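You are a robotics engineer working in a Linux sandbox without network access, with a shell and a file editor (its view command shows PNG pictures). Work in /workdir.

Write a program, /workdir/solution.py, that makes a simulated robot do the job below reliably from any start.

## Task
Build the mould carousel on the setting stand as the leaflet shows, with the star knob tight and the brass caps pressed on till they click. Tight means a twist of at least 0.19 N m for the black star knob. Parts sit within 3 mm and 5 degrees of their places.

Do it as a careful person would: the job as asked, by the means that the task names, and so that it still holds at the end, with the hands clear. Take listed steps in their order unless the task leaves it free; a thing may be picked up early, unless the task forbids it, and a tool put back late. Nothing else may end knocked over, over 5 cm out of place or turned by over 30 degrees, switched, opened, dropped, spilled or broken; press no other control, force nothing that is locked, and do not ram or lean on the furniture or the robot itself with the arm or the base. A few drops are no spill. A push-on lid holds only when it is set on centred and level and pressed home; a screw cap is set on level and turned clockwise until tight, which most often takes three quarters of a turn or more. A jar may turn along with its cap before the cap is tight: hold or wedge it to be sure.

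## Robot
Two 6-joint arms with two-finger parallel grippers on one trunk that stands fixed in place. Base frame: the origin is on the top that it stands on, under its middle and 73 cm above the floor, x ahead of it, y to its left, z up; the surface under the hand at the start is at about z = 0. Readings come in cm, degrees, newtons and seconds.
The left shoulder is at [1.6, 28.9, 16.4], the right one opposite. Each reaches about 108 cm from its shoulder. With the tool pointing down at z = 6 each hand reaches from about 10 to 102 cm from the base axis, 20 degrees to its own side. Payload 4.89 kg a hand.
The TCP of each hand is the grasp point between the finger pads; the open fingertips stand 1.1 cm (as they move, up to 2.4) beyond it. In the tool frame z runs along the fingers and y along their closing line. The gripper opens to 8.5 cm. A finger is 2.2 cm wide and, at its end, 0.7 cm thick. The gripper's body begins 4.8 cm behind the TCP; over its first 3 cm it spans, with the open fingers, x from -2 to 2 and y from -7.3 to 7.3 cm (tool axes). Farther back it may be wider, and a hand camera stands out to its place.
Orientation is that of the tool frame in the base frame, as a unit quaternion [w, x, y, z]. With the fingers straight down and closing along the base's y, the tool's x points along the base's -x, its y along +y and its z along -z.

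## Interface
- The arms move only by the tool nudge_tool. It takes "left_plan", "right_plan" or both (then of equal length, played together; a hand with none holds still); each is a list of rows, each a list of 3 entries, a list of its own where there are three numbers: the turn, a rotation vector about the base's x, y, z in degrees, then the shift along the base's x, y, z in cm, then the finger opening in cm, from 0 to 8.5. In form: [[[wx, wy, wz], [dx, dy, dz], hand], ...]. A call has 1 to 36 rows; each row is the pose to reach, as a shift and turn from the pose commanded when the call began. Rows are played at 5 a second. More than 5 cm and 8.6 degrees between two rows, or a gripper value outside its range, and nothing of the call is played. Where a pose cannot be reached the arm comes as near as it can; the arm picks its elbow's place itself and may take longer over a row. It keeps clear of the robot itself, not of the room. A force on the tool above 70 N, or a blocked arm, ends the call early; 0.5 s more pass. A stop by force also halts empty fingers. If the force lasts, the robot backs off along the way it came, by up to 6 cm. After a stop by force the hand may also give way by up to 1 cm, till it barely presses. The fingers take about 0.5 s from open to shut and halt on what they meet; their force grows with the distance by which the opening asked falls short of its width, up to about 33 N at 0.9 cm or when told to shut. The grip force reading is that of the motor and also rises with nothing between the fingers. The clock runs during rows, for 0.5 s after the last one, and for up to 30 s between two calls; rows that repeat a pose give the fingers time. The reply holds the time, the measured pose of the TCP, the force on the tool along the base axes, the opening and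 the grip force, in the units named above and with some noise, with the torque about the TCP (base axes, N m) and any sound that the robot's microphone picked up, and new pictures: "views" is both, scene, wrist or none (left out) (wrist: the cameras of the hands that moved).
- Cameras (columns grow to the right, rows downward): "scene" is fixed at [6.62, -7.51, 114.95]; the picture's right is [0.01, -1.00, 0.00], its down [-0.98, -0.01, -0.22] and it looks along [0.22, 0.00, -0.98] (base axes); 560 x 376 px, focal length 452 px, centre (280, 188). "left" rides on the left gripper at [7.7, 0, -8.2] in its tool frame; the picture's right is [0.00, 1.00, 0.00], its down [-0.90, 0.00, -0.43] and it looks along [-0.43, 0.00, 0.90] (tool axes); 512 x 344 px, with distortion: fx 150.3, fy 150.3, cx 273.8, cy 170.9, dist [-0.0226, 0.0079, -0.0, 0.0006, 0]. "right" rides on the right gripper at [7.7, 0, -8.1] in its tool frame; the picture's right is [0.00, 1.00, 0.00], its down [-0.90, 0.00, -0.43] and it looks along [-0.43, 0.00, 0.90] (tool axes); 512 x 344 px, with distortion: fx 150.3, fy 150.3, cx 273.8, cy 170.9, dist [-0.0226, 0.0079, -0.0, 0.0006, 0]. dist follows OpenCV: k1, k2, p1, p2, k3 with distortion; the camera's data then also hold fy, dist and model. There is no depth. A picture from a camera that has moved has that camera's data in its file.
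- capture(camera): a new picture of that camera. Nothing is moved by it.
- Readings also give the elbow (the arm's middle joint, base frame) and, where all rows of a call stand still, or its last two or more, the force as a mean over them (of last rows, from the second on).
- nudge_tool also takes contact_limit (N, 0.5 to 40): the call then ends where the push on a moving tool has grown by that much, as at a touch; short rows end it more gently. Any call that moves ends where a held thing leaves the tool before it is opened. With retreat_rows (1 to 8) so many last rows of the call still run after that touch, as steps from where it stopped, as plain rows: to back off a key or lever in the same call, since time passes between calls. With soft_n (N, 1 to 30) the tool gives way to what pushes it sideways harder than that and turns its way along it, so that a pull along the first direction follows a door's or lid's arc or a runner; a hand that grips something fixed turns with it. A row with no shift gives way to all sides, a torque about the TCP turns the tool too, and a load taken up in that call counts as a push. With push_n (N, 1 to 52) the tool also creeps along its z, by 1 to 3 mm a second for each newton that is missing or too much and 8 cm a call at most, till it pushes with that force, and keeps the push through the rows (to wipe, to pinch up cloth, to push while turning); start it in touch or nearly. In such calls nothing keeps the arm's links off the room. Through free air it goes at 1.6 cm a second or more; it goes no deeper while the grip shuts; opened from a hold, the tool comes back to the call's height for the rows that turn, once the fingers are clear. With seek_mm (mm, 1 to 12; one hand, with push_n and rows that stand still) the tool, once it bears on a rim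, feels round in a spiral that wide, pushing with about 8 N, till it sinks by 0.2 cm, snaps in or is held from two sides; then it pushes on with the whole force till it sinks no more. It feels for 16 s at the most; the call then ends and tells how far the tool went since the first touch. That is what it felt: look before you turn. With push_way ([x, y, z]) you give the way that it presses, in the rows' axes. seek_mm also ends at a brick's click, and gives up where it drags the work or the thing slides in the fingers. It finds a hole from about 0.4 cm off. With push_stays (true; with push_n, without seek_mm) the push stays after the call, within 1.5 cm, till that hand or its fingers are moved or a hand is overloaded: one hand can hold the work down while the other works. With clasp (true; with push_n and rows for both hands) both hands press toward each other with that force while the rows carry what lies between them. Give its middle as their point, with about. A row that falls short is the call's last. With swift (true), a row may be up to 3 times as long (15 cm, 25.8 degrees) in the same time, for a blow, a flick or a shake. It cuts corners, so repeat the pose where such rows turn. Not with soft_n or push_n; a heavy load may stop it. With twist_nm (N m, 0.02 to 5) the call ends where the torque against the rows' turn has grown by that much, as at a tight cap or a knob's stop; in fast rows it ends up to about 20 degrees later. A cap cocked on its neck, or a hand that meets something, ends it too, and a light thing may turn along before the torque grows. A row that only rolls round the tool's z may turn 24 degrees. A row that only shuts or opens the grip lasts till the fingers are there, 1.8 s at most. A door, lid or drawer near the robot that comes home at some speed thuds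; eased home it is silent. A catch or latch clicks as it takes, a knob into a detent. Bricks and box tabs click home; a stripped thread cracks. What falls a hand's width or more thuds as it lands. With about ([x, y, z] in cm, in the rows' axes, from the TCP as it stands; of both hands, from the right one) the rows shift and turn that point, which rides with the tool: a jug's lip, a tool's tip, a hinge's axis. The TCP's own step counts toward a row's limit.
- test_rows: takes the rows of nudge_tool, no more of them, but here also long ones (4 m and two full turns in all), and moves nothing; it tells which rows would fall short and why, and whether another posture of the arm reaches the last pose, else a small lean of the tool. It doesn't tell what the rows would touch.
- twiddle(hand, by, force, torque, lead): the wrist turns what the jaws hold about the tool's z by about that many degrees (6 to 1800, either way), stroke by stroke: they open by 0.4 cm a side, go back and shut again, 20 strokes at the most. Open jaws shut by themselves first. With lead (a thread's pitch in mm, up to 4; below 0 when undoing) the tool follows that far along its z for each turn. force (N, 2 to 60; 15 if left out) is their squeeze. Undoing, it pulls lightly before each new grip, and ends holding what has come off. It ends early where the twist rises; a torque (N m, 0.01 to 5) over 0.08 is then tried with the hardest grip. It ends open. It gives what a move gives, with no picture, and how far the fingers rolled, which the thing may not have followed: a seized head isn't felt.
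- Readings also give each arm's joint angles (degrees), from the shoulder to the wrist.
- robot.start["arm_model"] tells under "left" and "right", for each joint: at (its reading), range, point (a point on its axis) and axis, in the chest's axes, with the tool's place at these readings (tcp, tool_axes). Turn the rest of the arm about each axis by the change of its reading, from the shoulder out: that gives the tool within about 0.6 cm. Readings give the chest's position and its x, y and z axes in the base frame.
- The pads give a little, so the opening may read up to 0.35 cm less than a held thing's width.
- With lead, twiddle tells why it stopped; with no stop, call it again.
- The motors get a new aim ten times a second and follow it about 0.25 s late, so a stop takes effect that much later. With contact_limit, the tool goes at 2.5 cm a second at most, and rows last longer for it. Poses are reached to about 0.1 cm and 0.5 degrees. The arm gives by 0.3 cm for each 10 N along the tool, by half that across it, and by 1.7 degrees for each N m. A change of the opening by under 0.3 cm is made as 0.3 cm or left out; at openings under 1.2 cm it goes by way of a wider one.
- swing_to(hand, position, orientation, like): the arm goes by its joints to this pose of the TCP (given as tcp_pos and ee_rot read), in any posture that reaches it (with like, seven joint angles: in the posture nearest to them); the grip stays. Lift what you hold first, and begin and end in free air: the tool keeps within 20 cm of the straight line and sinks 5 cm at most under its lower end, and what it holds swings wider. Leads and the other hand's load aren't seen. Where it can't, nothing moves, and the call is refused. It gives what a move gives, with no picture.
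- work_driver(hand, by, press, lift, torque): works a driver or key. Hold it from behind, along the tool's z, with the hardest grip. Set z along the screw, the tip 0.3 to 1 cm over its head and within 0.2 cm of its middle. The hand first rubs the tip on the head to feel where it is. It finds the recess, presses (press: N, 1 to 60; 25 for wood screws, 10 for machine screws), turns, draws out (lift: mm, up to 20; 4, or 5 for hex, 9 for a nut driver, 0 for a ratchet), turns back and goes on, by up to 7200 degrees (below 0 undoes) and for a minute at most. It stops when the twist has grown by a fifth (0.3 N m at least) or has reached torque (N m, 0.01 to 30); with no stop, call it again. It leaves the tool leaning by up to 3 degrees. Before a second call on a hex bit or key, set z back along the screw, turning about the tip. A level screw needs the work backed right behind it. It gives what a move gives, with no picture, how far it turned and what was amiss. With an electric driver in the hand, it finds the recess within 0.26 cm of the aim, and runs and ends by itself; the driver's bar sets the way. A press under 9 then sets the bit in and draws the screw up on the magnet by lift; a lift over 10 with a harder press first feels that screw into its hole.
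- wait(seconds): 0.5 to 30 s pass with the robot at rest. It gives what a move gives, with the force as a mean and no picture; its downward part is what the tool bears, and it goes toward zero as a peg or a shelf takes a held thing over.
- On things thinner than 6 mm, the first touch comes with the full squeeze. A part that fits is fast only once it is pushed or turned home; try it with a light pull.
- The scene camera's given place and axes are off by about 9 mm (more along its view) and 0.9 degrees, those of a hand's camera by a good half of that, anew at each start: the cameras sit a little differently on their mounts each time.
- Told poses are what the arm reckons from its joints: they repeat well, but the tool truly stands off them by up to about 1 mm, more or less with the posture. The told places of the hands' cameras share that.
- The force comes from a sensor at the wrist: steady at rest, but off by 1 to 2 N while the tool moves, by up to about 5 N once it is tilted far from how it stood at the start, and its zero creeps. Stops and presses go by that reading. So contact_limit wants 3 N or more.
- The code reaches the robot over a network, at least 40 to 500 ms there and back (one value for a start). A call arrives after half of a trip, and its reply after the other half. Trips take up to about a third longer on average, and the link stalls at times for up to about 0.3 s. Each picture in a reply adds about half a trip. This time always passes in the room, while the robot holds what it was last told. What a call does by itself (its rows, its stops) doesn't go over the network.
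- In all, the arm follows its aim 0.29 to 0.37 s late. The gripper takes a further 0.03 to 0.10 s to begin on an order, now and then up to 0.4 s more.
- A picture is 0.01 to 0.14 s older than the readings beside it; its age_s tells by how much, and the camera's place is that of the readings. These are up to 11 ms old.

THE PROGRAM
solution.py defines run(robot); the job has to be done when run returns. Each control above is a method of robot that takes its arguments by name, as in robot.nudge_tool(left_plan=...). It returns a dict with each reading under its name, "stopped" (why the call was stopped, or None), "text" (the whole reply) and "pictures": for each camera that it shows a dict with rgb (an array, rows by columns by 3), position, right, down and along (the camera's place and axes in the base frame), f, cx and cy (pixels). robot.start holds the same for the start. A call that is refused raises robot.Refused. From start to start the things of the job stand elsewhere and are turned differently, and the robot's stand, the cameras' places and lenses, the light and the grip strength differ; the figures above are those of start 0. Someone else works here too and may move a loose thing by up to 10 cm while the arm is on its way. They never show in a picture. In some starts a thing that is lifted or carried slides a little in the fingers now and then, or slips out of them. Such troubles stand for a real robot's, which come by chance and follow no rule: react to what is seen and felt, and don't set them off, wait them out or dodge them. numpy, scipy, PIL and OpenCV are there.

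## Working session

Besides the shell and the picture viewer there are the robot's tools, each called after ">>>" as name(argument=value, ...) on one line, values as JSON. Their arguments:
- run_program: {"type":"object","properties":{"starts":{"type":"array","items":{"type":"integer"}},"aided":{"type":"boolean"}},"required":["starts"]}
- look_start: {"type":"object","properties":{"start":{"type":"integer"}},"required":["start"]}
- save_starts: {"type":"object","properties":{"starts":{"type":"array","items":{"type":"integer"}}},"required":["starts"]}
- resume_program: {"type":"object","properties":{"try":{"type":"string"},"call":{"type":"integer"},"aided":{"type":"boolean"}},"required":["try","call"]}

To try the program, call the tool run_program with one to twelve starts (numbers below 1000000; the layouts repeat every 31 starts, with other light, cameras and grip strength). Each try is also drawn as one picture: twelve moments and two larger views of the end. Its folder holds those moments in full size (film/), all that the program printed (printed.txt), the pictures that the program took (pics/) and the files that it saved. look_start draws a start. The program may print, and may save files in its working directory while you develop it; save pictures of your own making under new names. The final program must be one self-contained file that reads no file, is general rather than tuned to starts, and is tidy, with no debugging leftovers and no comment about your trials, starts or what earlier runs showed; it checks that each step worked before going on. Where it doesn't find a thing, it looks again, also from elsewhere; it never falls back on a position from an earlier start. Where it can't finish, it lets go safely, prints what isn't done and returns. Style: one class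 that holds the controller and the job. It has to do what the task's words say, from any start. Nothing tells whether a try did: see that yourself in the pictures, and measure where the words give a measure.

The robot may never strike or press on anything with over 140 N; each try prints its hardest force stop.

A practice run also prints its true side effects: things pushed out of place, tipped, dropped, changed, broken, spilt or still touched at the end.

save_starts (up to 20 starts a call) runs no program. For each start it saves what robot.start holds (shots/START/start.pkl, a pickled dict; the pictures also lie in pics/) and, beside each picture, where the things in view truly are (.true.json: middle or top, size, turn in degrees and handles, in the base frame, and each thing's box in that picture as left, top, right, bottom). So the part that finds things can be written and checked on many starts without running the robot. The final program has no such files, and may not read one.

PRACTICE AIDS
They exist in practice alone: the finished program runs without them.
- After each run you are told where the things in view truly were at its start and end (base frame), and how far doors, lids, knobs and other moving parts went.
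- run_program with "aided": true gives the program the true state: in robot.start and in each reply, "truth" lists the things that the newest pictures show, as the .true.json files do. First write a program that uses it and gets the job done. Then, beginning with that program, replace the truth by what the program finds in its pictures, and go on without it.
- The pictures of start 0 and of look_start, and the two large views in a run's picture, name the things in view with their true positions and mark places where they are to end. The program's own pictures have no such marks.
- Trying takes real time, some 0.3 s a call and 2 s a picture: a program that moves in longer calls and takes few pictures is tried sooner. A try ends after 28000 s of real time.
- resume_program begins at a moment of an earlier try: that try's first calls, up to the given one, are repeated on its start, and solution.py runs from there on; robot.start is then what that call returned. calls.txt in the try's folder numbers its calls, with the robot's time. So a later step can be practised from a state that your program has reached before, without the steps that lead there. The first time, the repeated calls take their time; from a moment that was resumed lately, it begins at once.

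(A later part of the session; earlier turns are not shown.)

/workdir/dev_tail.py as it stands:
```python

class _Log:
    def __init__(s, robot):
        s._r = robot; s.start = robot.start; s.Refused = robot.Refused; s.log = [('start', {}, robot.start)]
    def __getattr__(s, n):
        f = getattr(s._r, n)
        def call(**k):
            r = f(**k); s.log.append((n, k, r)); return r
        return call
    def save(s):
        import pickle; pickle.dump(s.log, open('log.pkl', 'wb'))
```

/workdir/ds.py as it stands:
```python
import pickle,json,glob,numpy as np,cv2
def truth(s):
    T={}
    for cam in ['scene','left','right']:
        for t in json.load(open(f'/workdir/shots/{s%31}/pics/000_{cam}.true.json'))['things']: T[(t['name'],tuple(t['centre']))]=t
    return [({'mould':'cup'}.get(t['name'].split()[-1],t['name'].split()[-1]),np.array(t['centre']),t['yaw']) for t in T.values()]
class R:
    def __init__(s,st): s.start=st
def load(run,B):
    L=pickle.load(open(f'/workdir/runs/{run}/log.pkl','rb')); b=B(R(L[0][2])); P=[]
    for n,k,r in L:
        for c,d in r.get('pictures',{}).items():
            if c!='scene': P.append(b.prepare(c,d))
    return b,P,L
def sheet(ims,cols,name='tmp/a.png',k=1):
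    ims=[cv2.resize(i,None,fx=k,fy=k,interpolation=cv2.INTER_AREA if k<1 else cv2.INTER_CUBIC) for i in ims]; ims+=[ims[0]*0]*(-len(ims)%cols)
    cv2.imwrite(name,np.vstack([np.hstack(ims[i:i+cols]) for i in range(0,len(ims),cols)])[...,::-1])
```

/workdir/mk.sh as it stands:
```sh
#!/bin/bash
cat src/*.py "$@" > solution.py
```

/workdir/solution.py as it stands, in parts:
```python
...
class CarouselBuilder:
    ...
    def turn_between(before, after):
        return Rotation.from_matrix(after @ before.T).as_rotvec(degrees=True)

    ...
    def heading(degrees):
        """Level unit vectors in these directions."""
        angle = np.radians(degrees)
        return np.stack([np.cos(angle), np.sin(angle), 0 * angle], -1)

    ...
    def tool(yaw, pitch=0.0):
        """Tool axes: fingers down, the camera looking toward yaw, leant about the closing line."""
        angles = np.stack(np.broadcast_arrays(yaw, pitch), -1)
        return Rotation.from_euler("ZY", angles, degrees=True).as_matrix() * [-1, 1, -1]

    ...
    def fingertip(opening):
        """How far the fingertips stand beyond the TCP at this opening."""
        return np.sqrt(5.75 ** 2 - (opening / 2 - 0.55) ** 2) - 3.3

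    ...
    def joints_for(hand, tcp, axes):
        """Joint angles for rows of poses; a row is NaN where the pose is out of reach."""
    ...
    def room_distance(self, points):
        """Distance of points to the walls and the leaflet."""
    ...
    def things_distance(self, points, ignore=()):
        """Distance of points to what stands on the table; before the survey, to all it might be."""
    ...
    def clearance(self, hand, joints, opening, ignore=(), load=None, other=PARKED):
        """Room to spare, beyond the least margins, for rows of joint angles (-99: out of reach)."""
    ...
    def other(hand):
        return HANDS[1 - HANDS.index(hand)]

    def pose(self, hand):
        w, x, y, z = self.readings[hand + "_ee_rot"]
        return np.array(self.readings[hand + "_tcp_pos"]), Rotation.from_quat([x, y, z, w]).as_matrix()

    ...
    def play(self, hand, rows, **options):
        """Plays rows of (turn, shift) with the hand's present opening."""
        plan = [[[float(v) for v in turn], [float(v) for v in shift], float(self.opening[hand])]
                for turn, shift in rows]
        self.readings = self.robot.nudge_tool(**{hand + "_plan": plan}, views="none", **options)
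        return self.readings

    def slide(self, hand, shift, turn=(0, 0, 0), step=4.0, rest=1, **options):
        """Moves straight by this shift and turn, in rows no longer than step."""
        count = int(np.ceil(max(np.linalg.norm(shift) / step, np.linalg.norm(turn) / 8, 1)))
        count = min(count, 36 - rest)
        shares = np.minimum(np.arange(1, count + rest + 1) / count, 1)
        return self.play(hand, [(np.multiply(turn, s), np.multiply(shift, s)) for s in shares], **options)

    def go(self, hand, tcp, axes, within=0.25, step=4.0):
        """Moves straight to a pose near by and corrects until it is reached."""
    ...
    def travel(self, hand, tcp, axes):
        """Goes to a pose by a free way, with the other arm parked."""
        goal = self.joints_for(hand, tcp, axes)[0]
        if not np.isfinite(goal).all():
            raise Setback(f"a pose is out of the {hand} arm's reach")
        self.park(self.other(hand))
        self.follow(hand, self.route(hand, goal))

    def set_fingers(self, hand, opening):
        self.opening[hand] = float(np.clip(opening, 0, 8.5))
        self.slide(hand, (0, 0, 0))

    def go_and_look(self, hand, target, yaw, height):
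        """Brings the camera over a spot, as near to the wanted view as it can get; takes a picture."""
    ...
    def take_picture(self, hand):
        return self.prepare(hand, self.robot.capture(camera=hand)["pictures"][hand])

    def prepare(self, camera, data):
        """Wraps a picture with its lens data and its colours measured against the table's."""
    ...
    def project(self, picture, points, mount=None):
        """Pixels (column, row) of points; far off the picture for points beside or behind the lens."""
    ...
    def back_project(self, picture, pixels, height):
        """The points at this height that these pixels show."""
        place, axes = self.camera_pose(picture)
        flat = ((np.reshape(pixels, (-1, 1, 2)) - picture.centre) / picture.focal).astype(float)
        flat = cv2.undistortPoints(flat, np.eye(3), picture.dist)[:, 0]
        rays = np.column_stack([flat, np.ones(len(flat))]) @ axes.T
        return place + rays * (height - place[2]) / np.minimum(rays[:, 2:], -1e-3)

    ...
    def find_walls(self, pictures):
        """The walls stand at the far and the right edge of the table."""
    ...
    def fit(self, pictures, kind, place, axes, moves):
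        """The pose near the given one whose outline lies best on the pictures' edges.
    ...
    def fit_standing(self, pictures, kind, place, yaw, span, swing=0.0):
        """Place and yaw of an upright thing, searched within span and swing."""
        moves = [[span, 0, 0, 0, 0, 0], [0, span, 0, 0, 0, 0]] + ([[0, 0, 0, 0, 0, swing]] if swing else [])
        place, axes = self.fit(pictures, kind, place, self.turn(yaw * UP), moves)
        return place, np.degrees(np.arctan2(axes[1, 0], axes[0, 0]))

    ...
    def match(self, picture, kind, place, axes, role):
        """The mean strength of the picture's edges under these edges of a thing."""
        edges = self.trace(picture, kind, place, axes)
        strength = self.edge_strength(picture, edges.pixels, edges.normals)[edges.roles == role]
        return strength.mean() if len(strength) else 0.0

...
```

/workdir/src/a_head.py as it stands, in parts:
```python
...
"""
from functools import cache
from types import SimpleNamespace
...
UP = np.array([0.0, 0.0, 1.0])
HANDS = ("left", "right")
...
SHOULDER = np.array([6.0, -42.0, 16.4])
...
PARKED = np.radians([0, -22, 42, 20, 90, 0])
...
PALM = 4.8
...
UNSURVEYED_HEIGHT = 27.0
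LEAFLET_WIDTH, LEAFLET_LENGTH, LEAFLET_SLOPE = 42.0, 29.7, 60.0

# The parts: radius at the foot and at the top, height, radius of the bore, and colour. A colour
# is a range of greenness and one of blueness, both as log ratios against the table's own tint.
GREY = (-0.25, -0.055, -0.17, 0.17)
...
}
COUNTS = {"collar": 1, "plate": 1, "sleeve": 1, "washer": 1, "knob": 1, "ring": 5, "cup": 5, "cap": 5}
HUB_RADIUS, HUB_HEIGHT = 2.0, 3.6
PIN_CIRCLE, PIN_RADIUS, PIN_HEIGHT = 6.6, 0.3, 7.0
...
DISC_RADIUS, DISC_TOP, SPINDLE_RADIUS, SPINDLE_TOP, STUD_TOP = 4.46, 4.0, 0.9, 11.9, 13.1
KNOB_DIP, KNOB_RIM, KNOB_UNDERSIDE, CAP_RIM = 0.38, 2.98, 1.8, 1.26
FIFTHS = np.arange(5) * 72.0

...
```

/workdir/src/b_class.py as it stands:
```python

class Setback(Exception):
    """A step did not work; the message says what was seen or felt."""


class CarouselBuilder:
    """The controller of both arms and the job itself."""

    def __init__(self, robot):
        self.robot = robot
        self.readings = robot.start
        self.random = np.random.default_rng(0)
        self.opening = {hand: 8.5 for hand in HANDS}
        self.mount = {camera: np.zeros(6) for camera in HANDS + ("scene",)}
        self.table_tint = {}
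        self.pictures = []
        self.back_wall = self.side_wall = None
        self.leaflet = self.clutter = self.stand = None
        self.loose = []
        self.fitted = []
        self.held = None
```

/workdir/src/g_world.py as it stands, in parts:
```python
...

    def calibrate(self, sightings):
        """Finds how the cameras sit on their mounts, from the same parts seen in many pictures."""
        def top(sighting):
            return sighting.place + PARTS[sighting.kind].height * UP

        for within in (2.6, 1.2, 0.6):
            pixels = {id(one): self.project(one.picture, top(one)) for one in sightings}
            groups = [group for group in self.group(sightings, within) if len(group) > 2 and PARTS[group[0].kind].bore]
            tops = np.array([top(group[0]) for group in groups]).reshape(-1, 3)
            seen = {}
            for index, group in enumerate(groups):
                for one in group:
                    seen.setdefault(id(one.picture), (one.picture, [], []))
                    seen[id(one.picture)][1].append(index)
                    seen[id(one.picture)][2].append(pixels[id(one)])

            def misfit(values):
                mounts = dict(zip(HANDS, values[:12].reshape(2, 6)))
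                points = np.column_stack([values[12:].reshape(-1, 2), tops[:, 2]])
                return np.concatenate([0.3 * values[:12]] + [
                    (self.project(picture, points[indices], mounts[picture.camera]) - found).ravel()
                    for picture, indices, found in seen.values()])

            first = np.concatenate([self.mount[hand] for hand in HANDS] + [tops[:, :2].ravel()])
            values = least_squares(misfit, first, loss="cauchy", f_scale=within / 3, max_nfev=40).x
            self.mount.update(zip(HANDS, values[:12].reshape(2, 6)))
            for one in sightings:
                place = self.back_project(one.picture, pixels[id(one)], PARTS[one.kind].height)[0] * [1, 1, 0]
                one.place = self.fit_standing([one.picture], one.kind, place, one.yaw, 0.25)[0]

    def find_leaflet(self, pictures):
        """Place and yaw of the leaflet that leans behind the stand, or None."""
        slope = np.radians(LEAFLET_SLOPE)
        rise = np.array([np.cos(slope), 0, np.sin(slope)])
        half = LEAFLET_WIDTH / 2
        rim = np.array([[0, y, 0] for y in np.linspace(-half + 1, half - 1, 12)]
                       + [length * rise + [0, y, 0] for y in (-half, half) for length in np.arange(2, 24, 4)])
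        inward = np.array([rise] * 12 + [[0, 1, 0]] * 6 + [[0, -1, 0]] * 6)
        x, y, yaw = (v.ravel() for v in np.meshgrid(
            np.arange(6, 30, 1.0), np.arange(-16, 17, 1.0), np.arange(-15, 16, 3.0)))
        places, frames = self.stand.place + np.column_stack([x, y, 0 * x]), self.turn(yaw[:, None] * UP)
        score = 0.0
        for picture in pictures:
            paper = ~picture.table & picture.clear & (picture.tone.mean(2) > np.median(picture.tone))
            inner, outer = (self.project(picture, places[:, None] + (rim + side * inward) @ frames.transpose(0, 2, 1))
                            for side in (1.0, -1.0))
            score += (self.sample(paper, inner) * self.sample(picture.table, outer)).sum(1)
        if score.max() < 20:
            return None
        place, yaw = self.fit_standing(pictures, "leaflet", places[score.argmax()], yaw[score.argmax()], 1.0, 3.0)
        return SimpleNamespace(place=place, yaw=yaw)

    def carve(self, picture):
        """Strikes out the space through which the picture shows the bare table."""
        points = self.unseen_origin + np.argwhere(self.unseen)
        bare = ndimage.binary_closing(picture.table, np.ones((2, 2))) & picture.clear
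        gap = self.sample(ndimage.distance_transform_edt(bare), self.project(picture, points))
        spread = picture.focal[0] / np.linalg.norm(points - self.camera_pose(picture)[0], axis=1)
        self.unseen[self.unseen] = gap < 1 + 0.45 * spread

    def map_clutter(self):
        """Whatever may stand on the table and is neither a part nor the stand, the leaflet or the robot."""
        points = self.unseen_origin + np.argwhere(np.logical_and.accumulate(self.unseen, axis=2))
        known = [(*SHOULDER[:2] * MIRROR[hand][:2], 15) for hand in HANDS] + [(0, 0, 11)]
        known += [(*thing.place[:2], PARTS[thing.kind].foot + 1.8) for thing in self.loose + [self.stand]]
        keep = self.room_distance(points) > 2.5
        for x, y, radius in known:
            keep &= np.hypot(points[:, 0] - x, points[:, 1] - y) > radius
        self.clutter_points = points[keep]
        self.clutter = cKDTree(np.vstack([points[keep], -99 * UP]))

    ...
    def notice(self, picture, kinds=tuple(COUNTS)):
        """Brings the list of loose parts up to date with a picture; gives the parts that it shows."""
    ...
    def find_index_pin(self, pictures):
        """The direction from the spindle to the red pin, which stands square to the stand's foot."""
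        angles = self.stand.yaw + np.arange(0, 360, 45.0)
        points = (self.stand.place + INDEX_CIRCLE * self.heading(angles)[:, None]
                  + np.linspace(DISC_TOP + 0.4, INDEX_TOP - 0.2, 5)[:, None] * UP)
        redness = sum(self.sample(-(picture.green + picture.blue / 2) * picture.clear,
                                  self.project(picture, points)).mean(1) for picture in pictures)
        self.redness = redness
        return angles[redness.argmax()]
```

View /workdir/tmp/a.png

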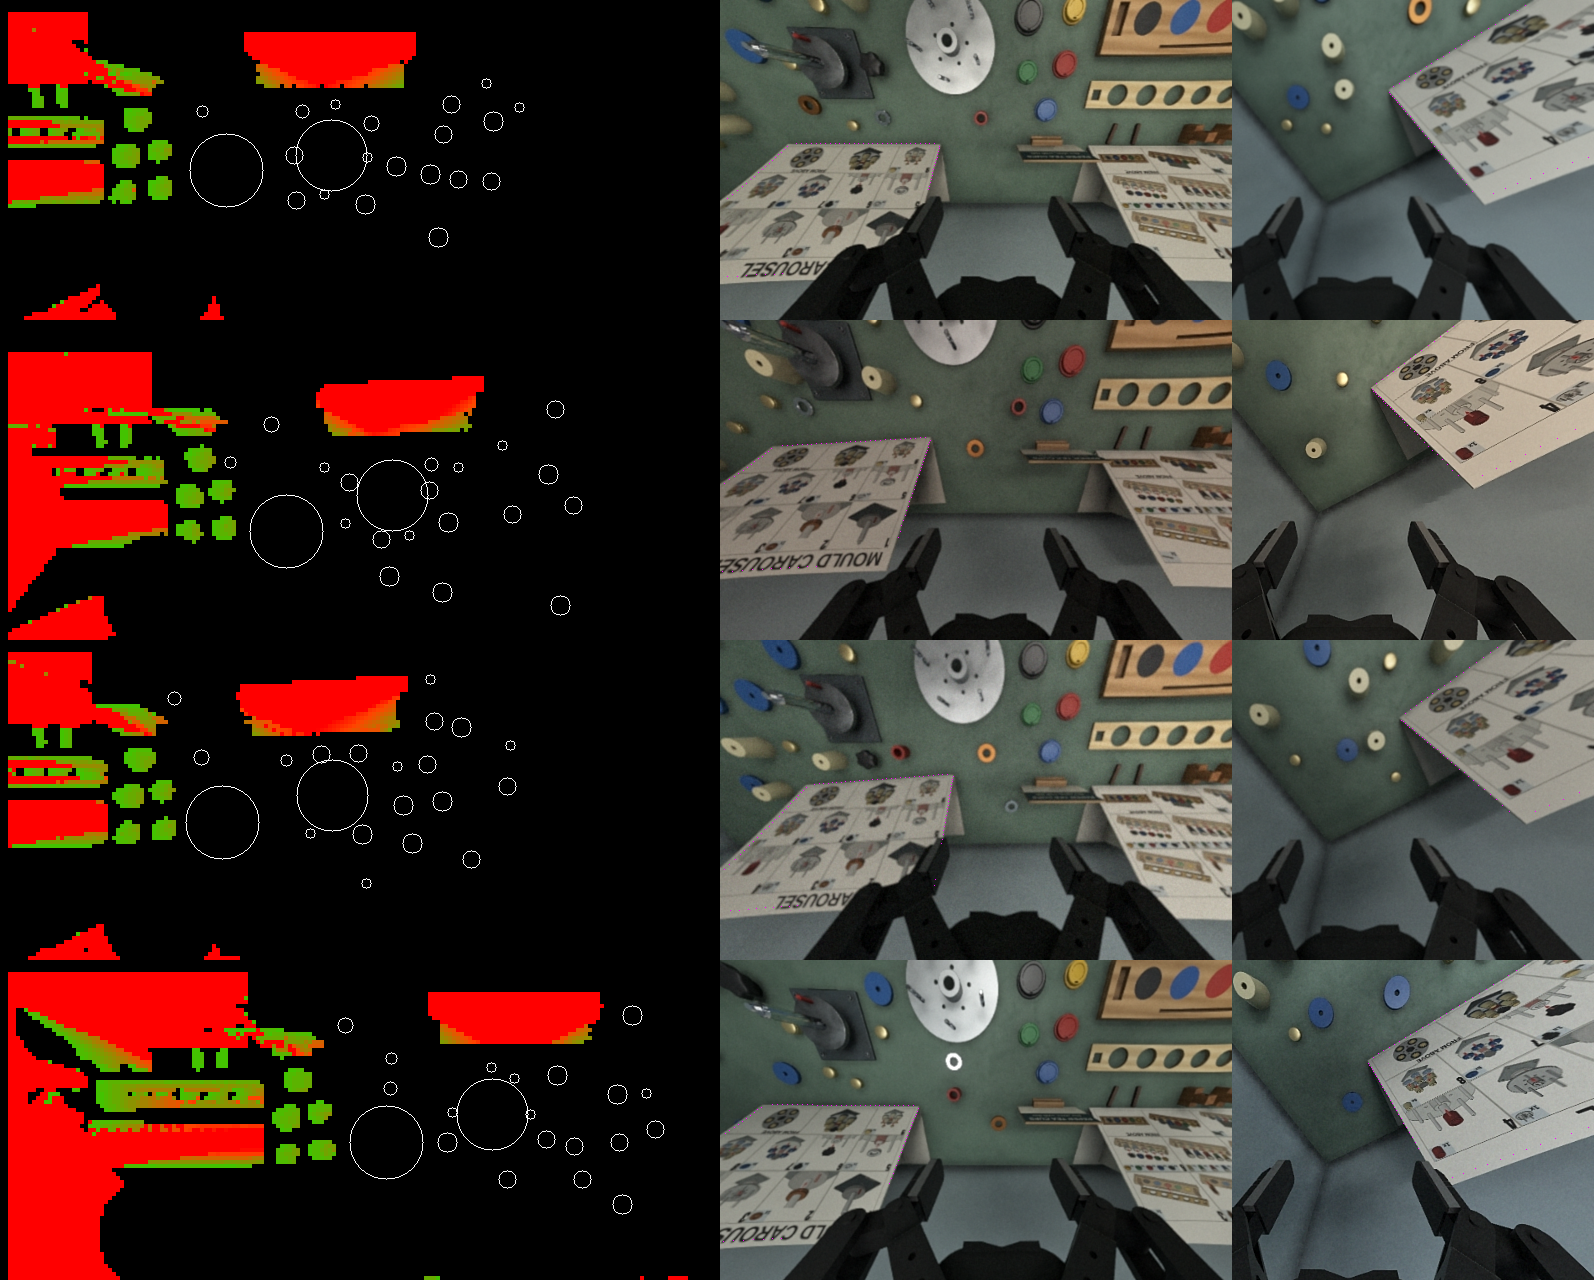

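```bash
cd /workdir && python - <<'E'
s=open('src/a_head.py').read()
a=s.index("# The parts: radius"); z=s.index("COUNTS =")
s=s[:a]+'''# The parts: radius at the foot and at the top, height, radius of the bore, width between the pads,
# height of the fingertips over the foot when held, height of the foot when fitted, and colour.
# A colour is a range of greenness and one of blueness, both as log ratios against the table's tint.
Part = namedtuple("Part", "foot top height bore width hold seat colour")
GREY = (-0.25, -0.055, -0.17, 0.17)
PARTS = {
    "collar": Part(2.2, 2.14, 1.0, 1.03, 4.4, 0.15, 4.0, (-0.2, 0.05, -2.0, -0.33)),
    "plate": Part(9.33, 9.33, 0.6, 0.0, 4.0, 1.9, 5.0, GREY),
    "sleeve": Part(1.6, 1.56, 3.0, 0.98, 3.2, 1.0, 8.6, (-2.0, -0.14, -3.0, -0.2)),
    "washer": Part(1.9, 1.87, 0.8, 1.02, 3.8, 0.15, 11.6, GREY),
    "knob": Part(2.25, 2.25, 3.2, 0.0, 4.05, 1.3, 12.4, GREY),
    "ring": Part(2.6, 2.55, 0.9, 0.4, 5.2, 0.15, 5.6, (-0.4, 0.05, 0.2, 2.0)),
    "cup": Part(2.3, 1.86, 4.6, 0.38, 4.1, 2.4, 6.5, (-0.11, 0.06, -0.45, -0.12)),
    "cap": Part(1.3, 1.23, 1.4, 0.0, 2.6, 0.25, 11.1, (-0.11, 0.09, -0.7, -0.13)),
    "stand": Part(9.2, 6.5, 0.65, 0.0, 0.0, 0.0, 0.0, GREY),
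}
'''+s[z:]
s=s.replace("from functools","from collections import namedtuple\nfrom functools").replace("42.0, 29.7, 60.0","42.0, 31.0, 60.0")
s=s.replace("FIFTHS =","FINGER_HALF_WIDTH, FINGER_GAP = 1.1, 0.8\nFIFTHS =")
open('src/a_head.py','w').write(s)
s=open('src/g_world.py').read()
s=s.replace("keep = self.room_distance(points) > 2.5","keep = self.room_distance(points * [1, 1, 0]) > 2.5").replace("        self.clutter_points = points[keep]\n","").replace("        self.redness = redness\n","")
a=s.index("    def calibrate("); z=s.index("    def find_leaflet(")
s=s[:a]+'''    def calibrate(self, hand, sightings):
        """Finds how a camera sits on its mount, from the same parts seen in many of its pictures."""
        sightings = [one for one in sightings if one.picture.camera == hand]
        for within in (2.6, 1.2, 0.6):
            for one in sightings:
                one.pixel = self.project(one.picture, one.place + PARTS[one.kind].height * UP)
            groups = [group for group in self.group(sightings, within)
                      if len(group) > 1 and PARTS[group[0].kind].bore]
            heights = [PARTS[group[0].kind].height for group in groups]

            def misfit(values):
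                tops = np.column_stack([values[6:].reshape(-1, 2), heights])
                return np.concatenate([0.3 * values[:6]] + [
                    self.project(one.picture, top, values[:6]) - one.pixel
                    for group, top in zip(groups, tops) for one in group])

            first = np.concatenate([self.mount[hand]] + [group[0].place[:2] for group in groups])
            self.mount[hand] = least_squares(misfit, first, loss="cauchy", f_scale=within / 3, max_nfev=20).x[:6]
            for one in sightings:
                place = self.back_project(one.picture, one.pixel, PARTS[one.kind].height)[0] * [1, 1, 0]
                one.place = self.fit_standing([one.picture], one.kind, place, one.yaw, 0.25)[0]

'''+s[z:]
s+='''
    def gather(self, sightings):
        """Takes the stand and the loose parts from the sightings of many pictures."""
        things = [SimpleNamespace(kind=group[0].kind, place=np.median([one.place for one in group[:5]], 0),
                                  yaw=group[0].yaw, distance=group[0].distance, votes=len(group))
                  for group in self.group(sightings, 1.5)]
        things.sort(key=lambda thing: -thing.votes)
        self.loose = []
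        for thing in things:
            if thing.kind == "stand":
                self.stand = self.stand or SimpleNamespace(**vars(thing), index=0.0)
            elif thing.votes > 1 or self.missing(thing.kind) > 0:
                if all(np.linalg.norm(thing.place - other.place) > 2.2 for other in self.loose):
                    self.loose.append(thing)

    def missing(self, kind):
        return COUNTS[kind] - sum(thing.kind == kind for thing in self.loose + self.fitted)

    def survey(self):
        """Looks over the whole table from above, then at the stand from close by with each hand."""
        pictures = [self.prepare(hand, self.robot.start["pictures"][hand]) for hand in HANDS]
        self.find_walls(pictures)
        for hand, x, from_wall, yaw in SURVEY_VIEWS:
            y = min(self.side_wall + from_wall, 50) if from_wall else SHOULDER[1] + 14
            pictures.append(self.go_and_look(hand, [x, y], yaw, UNSURVEYED_HEIGHT + 5))
        pictures = [picture for picture in pictures if picture]
        sightings = [one for picture in pictures[2:] for one in self.spot(picture, PARTS)]
        for hand in HANDS:
            self.calibrate(hand, sightings)
        self.gather(sightings)
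        if self.stand is None:
            raise Setback("the setting stand was not found")
        self.find_walls(pictures)
        self.leaflet = self.find_leaflet(pictures[2:])
        self.unseen_origin = np.array([-5, self.side_wall + 1, 0.6])
        self.unseen = np.ones((int(self.back_wall + 5), int(90 - self.side_wall), int(UNSURVEYED_HEIGHT)), bool)
        for picture in pictures:
            self.carve(picture)
        self.map_clutter()
        close = {}
        for hand in HANDS:
            close[hand] = [picture for yaw in (-120, 0, 120)
                           if (picture := self.go_and_look(hand, self.stand.place, yaw, STUD_TOP + 6))]
            sightings += [one for picture in close[hand] for one in self.spot(picture, COUNTS)]
            self.calibrate(hand, sightings)
        self.gather(sightings)
        for hand in HANDS:
            self.spindle[hand], self.stand.yaw = self.fit_standing(
                close[hand], "stand", self.stand.place, self.stand.yaw, 0.6, 3.0)
        self.stand.place = np.mean(list(self.spindle.values()), 0)
        self.stand.index = self.find_index_pin(close["left"] + close["right"])
'''
open('src/g_world.py','w').write(s)
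s=open('src/a_head.py').read()
s=s.replace("\n# The parts: radius",'''
# Views that cover the table: hand, x, distance from the side wall (None: by the right arm's foot), yaw.
SURVEY_VIEWS = [("right", 22, 20, -90), ("right", 42, 18, 0), ("right", 58, 20, -30), ("right", 35, 42, 90),
                ("right", 22, 45, 170), ("left", 50, 88, 0), ("left", 30, 85, 90), ("left", 25, 60, 180),
                ("left", 45, 55, -60), ("left", 25, None, -140)]

# The parts: radius''')
open('src/a_head.py','w').write(s)
s=open('src/b_class.py').read()
s=s.replace('for camera in HANDS + ("scene",)}','for camera in HANDS}').replace("        self.pictures = []\n","").replace("        self.loose = []\n","        self.unseen = self.unseen_origin = None\n        self.spindle = {}\n        self.plate_yaw = {}\n        self.loose = []\n")
open('src/b_class.py','w').write(s)
E
cat > src/h_pick.py <<'E'

    # ------------------------------------------------------------------ taking and carrying

    def load_spheres(self, hand):
        """Spheres in the tool frame that cover what the hand holds, or None."""
        if self.held is None or self.held.hand != hand:
            return None
        part = PARTS[self.held.thing.kind]
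        size = min(max(part.height / 2, 0.7), 1.2)
        rim = (part.foot - 0.7 * size) * self.heading(np.linspace(0, 360, int(4 * part.foot) + 1)[1:])
        centres = np.vstack([rim + z * UP for z in np.arange(0.6 * size, part.height + 0.1, 1.4 * size)])
        if self.held.thing.kind == "plate":
            centres = np.vstack([centres, 0.45 * rim + 0.4 * UP]
                                + [PIN_CIRCLE * self.heading(FIFTHS) + z * UP for z in (2.5, 4.5, 6.5)])
        return np.column_stack([self.held.offset + centres @ self.held.axes.T, np.full(len(centres), size)])

    def grip_point(self, kind, axes):
        """Where a part's foot lies in the tool frame when it is taken standing, with these tool axes."""
        part, lean = PARTS[kind], axes[..., 2, 0]
        along = -FINGER_HALF_WIDTH * np.clip(1.5 * lean, -0.8, 0.8)
        drop = part.hold + np.abs(lean) * (FINGER_HALF_WIDTH - np.abs(along))
        tip = np.stack([along, 0 * along, self.fingertip(part.width) + 0 * along], -1)
        return tip - drop[..., None] * axes[..., 2, :]

    @staticmethod
    def rise(kind):
        """How far over its grip the hand looks at a part."""
        return (PIN_HEIGHT if kind == "plate" else PARTS[kind].height) - PARTS[kind].hold + 3.5

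    def rate(self, hand, tcp, axes, opening, lifts, ignore, load=None):
        """The cost of rows of poses that the hand has to rise from by these lifts; inf where it can't."""
        joints = self.joints_for(hand, tcp, axes)
        spare = np.where(np.isfinite(joints).all(1), 1.2, -1.0)
        for lift in lifts:
            free = spare > 0
            raised = self.joints_for(hand, tcp[free] + lift * UP, axes[free])
            spare[free] = np.minimum(spare[free], self.clearance(hand, raised, opening, ignore, load))
        stretch = np.maximum(0.6 - joints[:, 2], 0)
        return np.where(spare > 0, 3 * (1.2 - spare) + 0.3 * np.abs(joints[:, 5]) + 4 * stretch, np.inf)

    def best_grip(self, hand, thing, pitches, liked=None):
        """Cost, TCP and tool axes of the best way for this hand to take a part."""
        part = PARTS[thing.kind]
        period = {"plate": 36, "knob": 60}.get(thing.kind, 15)
        yaws, pitches = (v.ravel() for v in np.meshgrid(thing.yaw + np.arange(0, 360, period), pitches))
        axes = self.tool(yaws, pitches)
        tcp = thing.place - np.einsum("nij,nj->ni", axes, self.grip_point(thing.kind, axes))
        lifts = np.linspace(0.2, self.rise(thing.kind), 4)
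        cost = self.rate(hand, tcp, axes, part.width + 2 * FINGER_GAP, lifts, [thing]) + np.abs(pitches) / 12
        if liked is not None:
            cost -= 1.5 * (np.abs(axes - liked).max((1, 2)) < 0.1)
        return cost.min(), tcp[cost.argmin()], axes[cost.argmin()]

    def take(self, hand, thing, pitches):
        """Looks at a part from close above, takes it and lifts it."""
        part, lift, liked = PARTS[thing.kind], self.rise(thing.kind) * UP, None
        for _ in range(4):
            cost, tcp, axes = self.best_grip(hand, thing, pitches, liked)
            if np.isinf(cost):
                raise Setback(f"no room to take the {thing.kind}")
            now, now_axes = self.pose(hand)
            if liked is not None and np.linalg.norm(tcp + lift - now) < 1.2 and np.abs(axes - now_axes).max() < 0.1:
                break
            self.opening[hand] = part.width + 2 * FINGER_GAP
            self.travel(hand, tcp + lift, axes)
            if not any(thing is shown for shown in self.look_round(hand)):
                thing.votes -= 4
                raise Setback(f"the {thing.kind} is not where it was seen")
            liked = axes
        else:
            raise Setback(f"the {thing.kind} does not keep its place")
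        self.go(hand, tcp + lift, axes, 0.08)
        if self.slide(hand, tcp - self.pose(hand)[0], step=1.0, contact_limit=5)["stopped"]:
            self.slide(hand, lift)
            thing.votes -= 2
            raise Setback(f"the fingers met something on the way to the {thing.kind}")
        self.set_fingers(hand, part.width - 1.3)
        if not self.gripping(hand, thing.kind):
            self.set_fingers(hand, part.width + 2 * FINGER_GAP)
            self.slide(hand, lift)
            thing.votes -= 2
            raise Setback(f"the fingers did not close on the {thing.kind}")
        picture = self.take_picture(hand)
        tcp, axes = self.pose(hand)
        swing = 4.0 if thing.kind in ("plate", "knob") else 0.0
        place = tcp + axes @ self.grip_point(thing.kind, axes)
        place, yaw = self.fit_standing([picture], thing.kind, place * [1, 1, 0], thing.yaw, 0.4, swing)
        seen = axes.T @ (place - tcp)
        self.held = SimpleNamespace(hand=hand, thing=thing, offset=seen * [1, 0, 1], aside=seen[1],
                                    axes=axes.T @ self.turn(yaw * UP))
        self.loose = [other for other in self.loose if other is not thing]
        self.held.first = self.shift_in_hand(picture)
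        if self.slide(hand, lift, step=2.0)["stopped"] or not self.gripping(hand, thing.kind):
            raise Setback(f"the {thing.kind} did not come up with the hand")

    def gripping(self, hand, kind):
        return -0.6 < self.readings[hand + "_gripper_width"] - PARTS[kind].width < 0.45

    def look_round(self, hand):
        """Takes a picture and brings the map of the table up to date; gives the parts that it shows."""
        picture = self.take_picture(hand)
        shown = self.notice(picture, [kind for kind in COUNTS
                                      if sum(thing.kind == kind for thing in self.fitted) < COUNTS[kind]])
        self.carve(picture)
        self.map_clutter()
        return shown

    def shift_in_hand(self, picture):
        """How the held part lies off its noted pose: along the tool's x and z, and turned about its y."""
        tcp, axes = self.pose(self.held.hand)
        place, frame = tcp + axes @ (self.held.offset + [0, self.held.aside, 0]), axes @ self.held.axes
        moves = [[*0.8 * axes[:, 0], 0, 0, 0], [*0.8 * axes[:, 2], 0, 0, 0], [0, 0, 0, *10 * axes[:, 1]]]
        found, found_frame = self.fit([picture], self.held.thing.kind, place, frame, moves)
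        shift, turn = axes.T @ (found - place), axes.T @ self.turn_between(frame, found_frame)
        return np.array([shift[0], shift[2], turn[1]])

    def foot(self):
        """Where the held part's foot is."""
        tcp, axes = self.pose(self.held.hand)
        return tcp + axes @ self.held.offset

    def let_go(self, lift):
        """Opens the fingers and rises; gives the part, at the place where it was left."""
        hand, thing = self.held.hand, self.held.thing
        frame = self.pose(hand)[1] @ self.held.axes
        thing.place, thing.yaw = self.foot(), np.degrees(np.arctan2(frame[1, 0], frame[0, 0]))
        self.held = None
        self.set_fingers(hand, PARTS[thing.kind].width + 1.2)
        self.slide(hand, lift * UP, step=2.5)
        return thing

    def free_spots(self, kind, near):
        """Places on the table with room round them for a part and a hand, the nearest first."""
        xs, ys = np.arange(14, self.back_wall - 10, 3.0), np.arange(self.side_wall + 12, 50, 3.0)
        spots = np.stack(np.broadcast_arrays(xs[:, None], ys, 0.0), -1).reshape(-1, 3)
        room = np.minimum(self.things_distance(spots + 0.3 * UP), self.room_distance(spots) - 4) - PARTS[kind].foot
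        spots, room = spots[room > 1.5], room[room > 1.5]
        return spots[np.argsort(np.linalg.norm(spots - near, axis=1) - 6 * np.minimum(room, 5))]

    def set_aside(self, taker):
        """Stands the held part on the table where this hand can take it from straight above."""
        hand, thing, lift = self.held.hand, self.held.thing, self.rise(self.held.thing.kind)
        axes = self.turn(np.arange(0, 360, 20.0)[:, None] * UP) @ self.held.axes.T
        for spot in self.free_spots(thing.kind, self.foot() * [1, 1, 0])[:150]:
            tcp = spot - axes @ self.held.offset
            cost = self.rate(hand, tcp, axes, PARTS[thing.kind].width + 1.2, (0.5, lift), ())
            there = SimpleNamespace(kind=thing.kind, place=spot, yaw=20.0 * cost.argmin())
            if cost.min() < 4 and self.best_grip(taker, there, [0])[0] < 2:
                break
        else:
            raise Setback(f"no free spot for the {thing.kind}")
        self.travel(hand, tcp[cost.argmin()] + lift * UP, axes[cost.argmin()])
        self.slide(hand, -(lift + 0.3) * UP, step=1.0, contact_limit=4)
        self.loose.append(self.let_go(lift))
        thing.place[2] = 0.0
E
cat > src/i_fit.py <<'E'

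    # ------------------------------------------------------------------ fitting

    def seat(self, hand, kind, pin):
        """Where a part's foot belongs, as this arm reckons places."""
        place = self.spindle[hand] + PARTS[kind].seat * UP
        return place if pin is None else place + PIN_CIRCLE * self.heading(self.plate_yaw[hand] + FIFTHS[pin])

    def best_seating(self, hand, kind, pin, offset, own_axes):
        """Cost, TCP and tool axes of the best way to hold a part as low on its seat as the palm allows."""
        yaws = self.stand.index + 36 + FIFTHS if kind == "plate" else np.arange(0, 360, 7.5)
        axes = self.turn(yaws[:, None] * UP) @ own_axes.T
        tcp = self.seat(hand, kind, pin) - axes @ offset
        if pin is None:
            tcp[:, 2] = np.maximum(tcp[:, 2], STUD_TOP + 0.4 - PALM)
        above = self.entry(kind) + 2.5 - PARTS[kind].seat
        under = [thing for thing in self.fitted if kind == "cap" and thing.kind == "cup" and thing.pin == pin]
        cost = self.rate(hand, tcp, axes, PARTS[kind].width + 1.2, np.linspace(0.4, above, 4), under)
        return cost.min(), tcp[cost.argmin()], axes[cost.argmin()]

    @staticmethod
    def entry(kind):
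        """The height of the tip that a part is slid over."""
        return PARTS["plate"].seat + PIN_HEIGHT if COUNTS[kind] > 1 else STUD_TOP

    def fetch(self, kind, pin):
        """Takes a part of this kind from straight above, by a hand that can fit it."""
        for _ in range(3):
            things = sorted((thing for thing in self.loose if thing.kind == kind), key=lambda thing: -thing.votes)
            if not things:
                raise Setback(f"no loose {kind} is known")
            upright = self.tool(0.0)
            fitters = {hand: self.best_seating(hand, kind, pin, self.grip_point(kind, upright),
                                               upright.T @ self.turn(0 * UP))[0] for hand in HANDS}
            if np.isinf(min(fitters.values())):
                raise Setback(f"neither hand has room to fit the {kind}")
            ways = []
            for thing in things:
                for hand in HANDS:
                    extra = 20 * max(2 - thing.votes, 0) + 0.5 * (np.abs(self.joints(hand) - PARKED)[:5].max() < 0.05)
                    ways.append((self.best_grip(hand, thing, [0])[0] + fitters[hand] + extra, hand, thing, [0]))
                    if ways[-1][0] > 7:
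                        ways.append((self.best_grip(hand, thing, PITCHES)[0] + 8 + extra, hand, thing, PITCHES))
            cost, hand, thing, pitches = min(ways, key=lambda way: way[0])
            if np.isinf(cost):
                raise Setback(f"no room to take the {kind}")
            self.take(hand, thing, pitches)
            if len(pitches) == 1:
                return
            self.set_aside(min(fitters, key=fitters.get))
        raise Setback(f"the {kind} could not be taken from above")

    def mount_part(self, pin):
        """Carries the held part over its seat and fits it."""
        hand, kind = self.held.hand, self.held.thing.kind
        cost, tcp, axes = self.best_seating(hand, kind, pin, self.held.offset, self.held.axes)
        if np.isinf(cost):
            raise Setback(f"no room to fit the {kind}")
        seat = self.seat(hand, kind, pin)
        over = seat * [1, 1, 0] + (self.entry(kind) + 2.5) * UP - axes @ self.held.offset
        self.travel(hand, over, axes)
        self.go(hand, over - 1.7 * UP, axes, 0.03)
        self.note("slip", self.shift_in_hand(self.take_picture(hand)) - self.held.first, self.held.offset, self.held.aside)
        lowest = (tcp + axes @ self.held.offset)[2]
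        self.slide(hand, (lowest - 0.2 - self.foot()[2]) * UP, step=0.5, contact_limit=5)
        self.note("down", self.foot() - seat)
        if self.foot()[2] > lowest + 0.4 and kind not in ("knob",):
            self.play(hand, [((0, 0, 0), (0, 0, 0))] * 3, push_n=25 if kind == "cap" else 9, seek_mm=5)
            self.note("seek", self.foot() - seat)
        if kind == "knob":
            self.readings = self.robot.twiddle(hand=hand, by=1800, force=20, torque=0.35, lead=1.25)
            self.note("twiddle", self.foot() - seat)
        thing = self.let_go(over[2] - self.pose(hand)[0][2])
        thing.place, thing.pin = seat, pin
        self.fitted.append(thing)

    def measure_plate(self):
        plate = next(thing for thing in self.fitted if thing.kind == "plate")
        for hand in HANDS:
            pictures = [picture for yaw in (-120, 0, 120)
                        if (picture := self.go_and_look(hand, self.stand.place, yaw, 21))]
            place, self.plate_yaw[hand] = self.fit_standing(pictures, "plate", plate.place, plate.yaw, 0.3, 4.0)
            self.note("plate", hand, place - self.spindle[hand], self.plate_yaw[hand], plate.yaw)

    def step(self, kind, pin):
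        if (kind, pin) == ("ring", 0):
            self.measure_plate()
        self.fetch(kind, pin)
        self.mount_part(pin)
E
sed -i 's/^FIFTHS =/PITCHES = (0, -15, 15, -30, 30, -45, 45)\nFIFTHS =/' src/a_head.py
cat > dev1.py <<'E'

    def note(self, *a):
        self.robot.log.append(('note', a, {}))

STEPS = [(k, None) for k in ("collar", "plate", "sleeve", "washer", "knob")] + [(k, p) for k in ("ring", "cup", "cap") for p in range(5)]
def run(robot):
    import pickle, traceback
    robot = _Log(robot); b = CarouselBuilder(robot); first = 0
    def keep(i):
        pickle.dump({k: v for k, v in vars(b).items() if k not in ('robot', 'readings')}, open(f'state{i}.pkl', 'wb'))
        robot.log.append(('step', (i, STEPS[min(i, 19)], sum(n not in ('note', 'step', 'start') for n, _, _ in robot.log)), {}))
    try:
        if RESUME: vars(b).update(pickle.load(open(f'/workdir/runs/{RESUME[0]}/state{RESUME[1]}.pkl', 'rb'))); first = RESUME[1]
        else: b.survey()
        for i in range(first, LAST):
            keep(i); b.step(*STEPS[i])
        keep(LAST)
    except Exception: print(traceback.format_exc()[-600:])
    finally: robot.save()
RESUME = None
LAST = 5
E
cat > lg.py <<'E'
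import pickle,sys,numpy as np,re
np.set_printoptions(precision=2,suppress=True,linewidth=200)
L=pickle.load(open(f'runs/{sys.argv[1]}/log.pkl','rb')); mode=sys.argv[2] if len(sys.argv)>2 else 'n'
lo,hi=(map(int,sys.argv[3].split(':')) if len(sys.argv)>3 else (0,9999)); c=0
for n,k,r in L:
    if n not in('note','step','start'): c+=1
    if not lo<=c<=hi: continue
    if n in('note','step'): print(' ',n[0],*[round(float(x),2) if isinstance(x,(float,np.floating)) else x for x in k])
    elif n not in('start','capture'):
        h='left' if 'left_plan' in k or k.get('hand')=='left' else 'right'
        opt={a:v for a,v in k.items() if not a.endswith('plan') and a not in('views','hand')}
        txt=' '.join(l for l in r['text'].split('\n') if not re.match(r'(left_|right_|time|chest)',l))
        if mode=='a' or (mode=='o' and (opt or r['stopped'])) or (r['stopped'] and not opt):
            print(c,f"{r['time']:.0f}s",h[0],n[:4],len(k.get(h+'_plan',[])),opt,np.array(r[h+'_tcp_pos']),np.array(r[h+'_ft_force']).round(1),np.array(r[h+'_torque']),r[h+'_gripper_width'],txt[:330])
E
./mk.sh dev1.py dev_tail.py && python - <<'E'
import solution as S, pickle
# offline check of survey on logged pictures by nearest logged view
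E
```

```text
(no output)
```

>>> run_program(starts=[0])

```text
start 0: the program ran to its end; ended at 176 s after 69 calls; force stops 0; side effects: none; picture: runs/006_start0/film.png
truly, at the start (base frame, cm): bronze thrust collar middle [49.4, 27.7, 0.5], turned 98.0 degrees; carousel plate middle [32.2, 20.5, 3.5], turned 180.0 degrees; red spacer sleeve middle [29.0, 7.4, 1.5], turned -177.0 degrees; clamp washer middle [50.1, 34.3, 0.4], turned -83.0 degrees; blue seat ring middle [22.1, 5.1, 0.5], turned 139.0 degrees; nylon cup mould middle [37.0, -10.2, 2.3], turned 57.0 degrees; blue seat ring middle [32.0, -25.7, 0.5], turned 166.0 degrees; nylon cup mould middle [48.5, -32.9, 2.3], turned 108.0 degrees; blue seat ring middle [22.0, -34.2, 0.5], turned -157.0 degrees; nylon cup mould middle [24.7, -3.3, 2.3], turned 98.0 degrees; blue seat ring middle [20.5, -44.1, 0.5], turned 29.0 degrees; nylon cup mould middle [8.0, -23.2, 2.3], turned -51.0 degrees; blue seat ring middle [22.3, -13.3, 0.5], turned -69.0 degrees; nylon cup mould middle [42.0, -46.8, 2.3], turned -167.0 degrees; brass mould cap middle [38.7, -18.8, 0.7], turned 174.0 degrees; brass mould cap middle [57.1, -36.5, 0.7], turned -55.0 degrees
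truly, at the end (base frame, cm): bronze thrust collar middle [35.7, -1.0, 4.5], turned 88.0 degrees; carousel plate middle [35.7, -1.0, 8.5], turned -162.0 degrees; red spacer sleeve middle [29.0, 7.4, 1.5], turned -177.0 degrees; clamp washer middle [50.1, 34.3, 0.4], turned -83.0 degrees; blue seat ring middle [22.1, 5.1, 0.5], turned 139.0 degrees; nylon cup mould middle [37.0, -10.2, 2.3], turned 57.0 degrees; blue seat ring middle [32.0, -25.7, 0.5], turned 166.0 degrees; nylon cup mould middle [48.5, -32.9, 2.3], turned 108.0 degrees; blue seat ring middle [22.0, -34.2, 0.5], turned -157.0 degrees; nylon cup mould middle [24.7, -3.3, 2.3], turned 98.0 degrees; blue seat ring middle [20.5, -44.1, 0.5], turned 29.0 degrees; nylon cup mould middle [8.0, -23.2, 2.3], turned -51.0 degrees; blue seat ring middle [22.3, -13.3, 0.5], turned -69.0 degrees; nylon cup mould middle [42.0, -46.8, 2.3], turned -167.0 degrees; brass mould cap middle [38.7, -18.8, 0.7], turned 174.0 degrees; brass mould cap middle [57.1, -36.5, 0.7], turned -55.0 degrees
Traceback (most recent call last):
  File "solution.py", line 1128, in run
    keep(i); b.step(*STEPS[i])
             ~~~~~~^^^^^^^^^^^
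  File "solution.py", line 1111, in step
    self.fetch(kind, pin)
    ~~~~~~~~~~^^^^^^^^^^^
  File "solution.py", line 1070, in fetch
    self.take(hand, thing, pitches)
    ~~~~~~~~~^^^^^^^^^^^^^^^^^^^^^^
  File "solution.py", line 936, in take
    raise Setback(f"the {thing.kind} is not where it was seen")
<run_path>.Setback: the sleeve is not where it was seen
```

```bash
cd /workdir && python lg.py 006_start0 o; ls runs/006_start0/pics | tail -3
```

```text
  s 0 ('collar', None) 37
41 126s r nudg 6 {'contact_limit': 5} [49.36 27.75  2.34] [-0.4  0.1  0. ] [-0.01 -0.05  0.02] 5.99 right joints allow a turn about the tool's z of: [170.0, -170.0]
  n slip [ 0.13 -0.12  2.83] [0.11 0.   2.35] 0.02
49 140s r nudg 17 {'contact_limit': 5} [35.65 -0.99  8.52] [-0.2  0.2 -0.9] [-0.02 -0.02 -0.01] 4.35 right joints allow a turn about the tool's z of: [170.0, -170.0]
  n down [0.   0.05 2.17]
  s 1 ('plate', None) 51
55 152s r nudg 10 {'contact_limit': 5} [32.2  20.46  4.22] [ 0.1 -0.2 -0.4] [0.04 0.   0.02] 5.59 right joints allow a turn about the tool's z of: [170.0, -170.0]
  n slip [ 0.01 -0.03 -0.08] [ 0.1  -0.    4.22] -0.01
65 168s r nudg 20 {'contact_limit': 5} [35.69 -0.98  9.21] [-0.1  0.4 -2. ] [-0.08  0.06  0.01] 4.08 right joints allow a turn about the tool's z of: [200.0, -140.0]
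  n down [ 0.09  0.05 -0.01]
  s 2 ('sleeve', None) 67
080_right.png
086_right.json
086_right.png
```

```bash
cd /workdir && cat > pv.py <<'E'
# pv.py RUN cols k call call ... : pictures by call number (or 'last N')
from ds import *
import sys
L=[x for x in pickle.load(open(f'runs/{sys.argv[1]}/log.pkl','rb')) if x[0] not in('note','step')]
C=[i for i,x in enumerate(L) if x[0]=='capture']
a=sys.argv[4:]
idx=C[-int(a[1]):] if a[0]=='last' else [i for i in C if int(a[1])<=i<=int(a[2])] if a[0]=='range' else list(map(int,a))
ims=[]
for i in idx:
    im=next(iter(L[i][2]['pictures'].values()))['rgb'][:290].copy(); cv2.putText(im,str(i),(5,18),0,.6,(255,255,0)); ims.append(im)
sheet(ims,int(sys.argv[2]),k=float(sys.argv[3]))
E
python pv.py 006_start0 3 1 last 9
```

```text
(no output)
```

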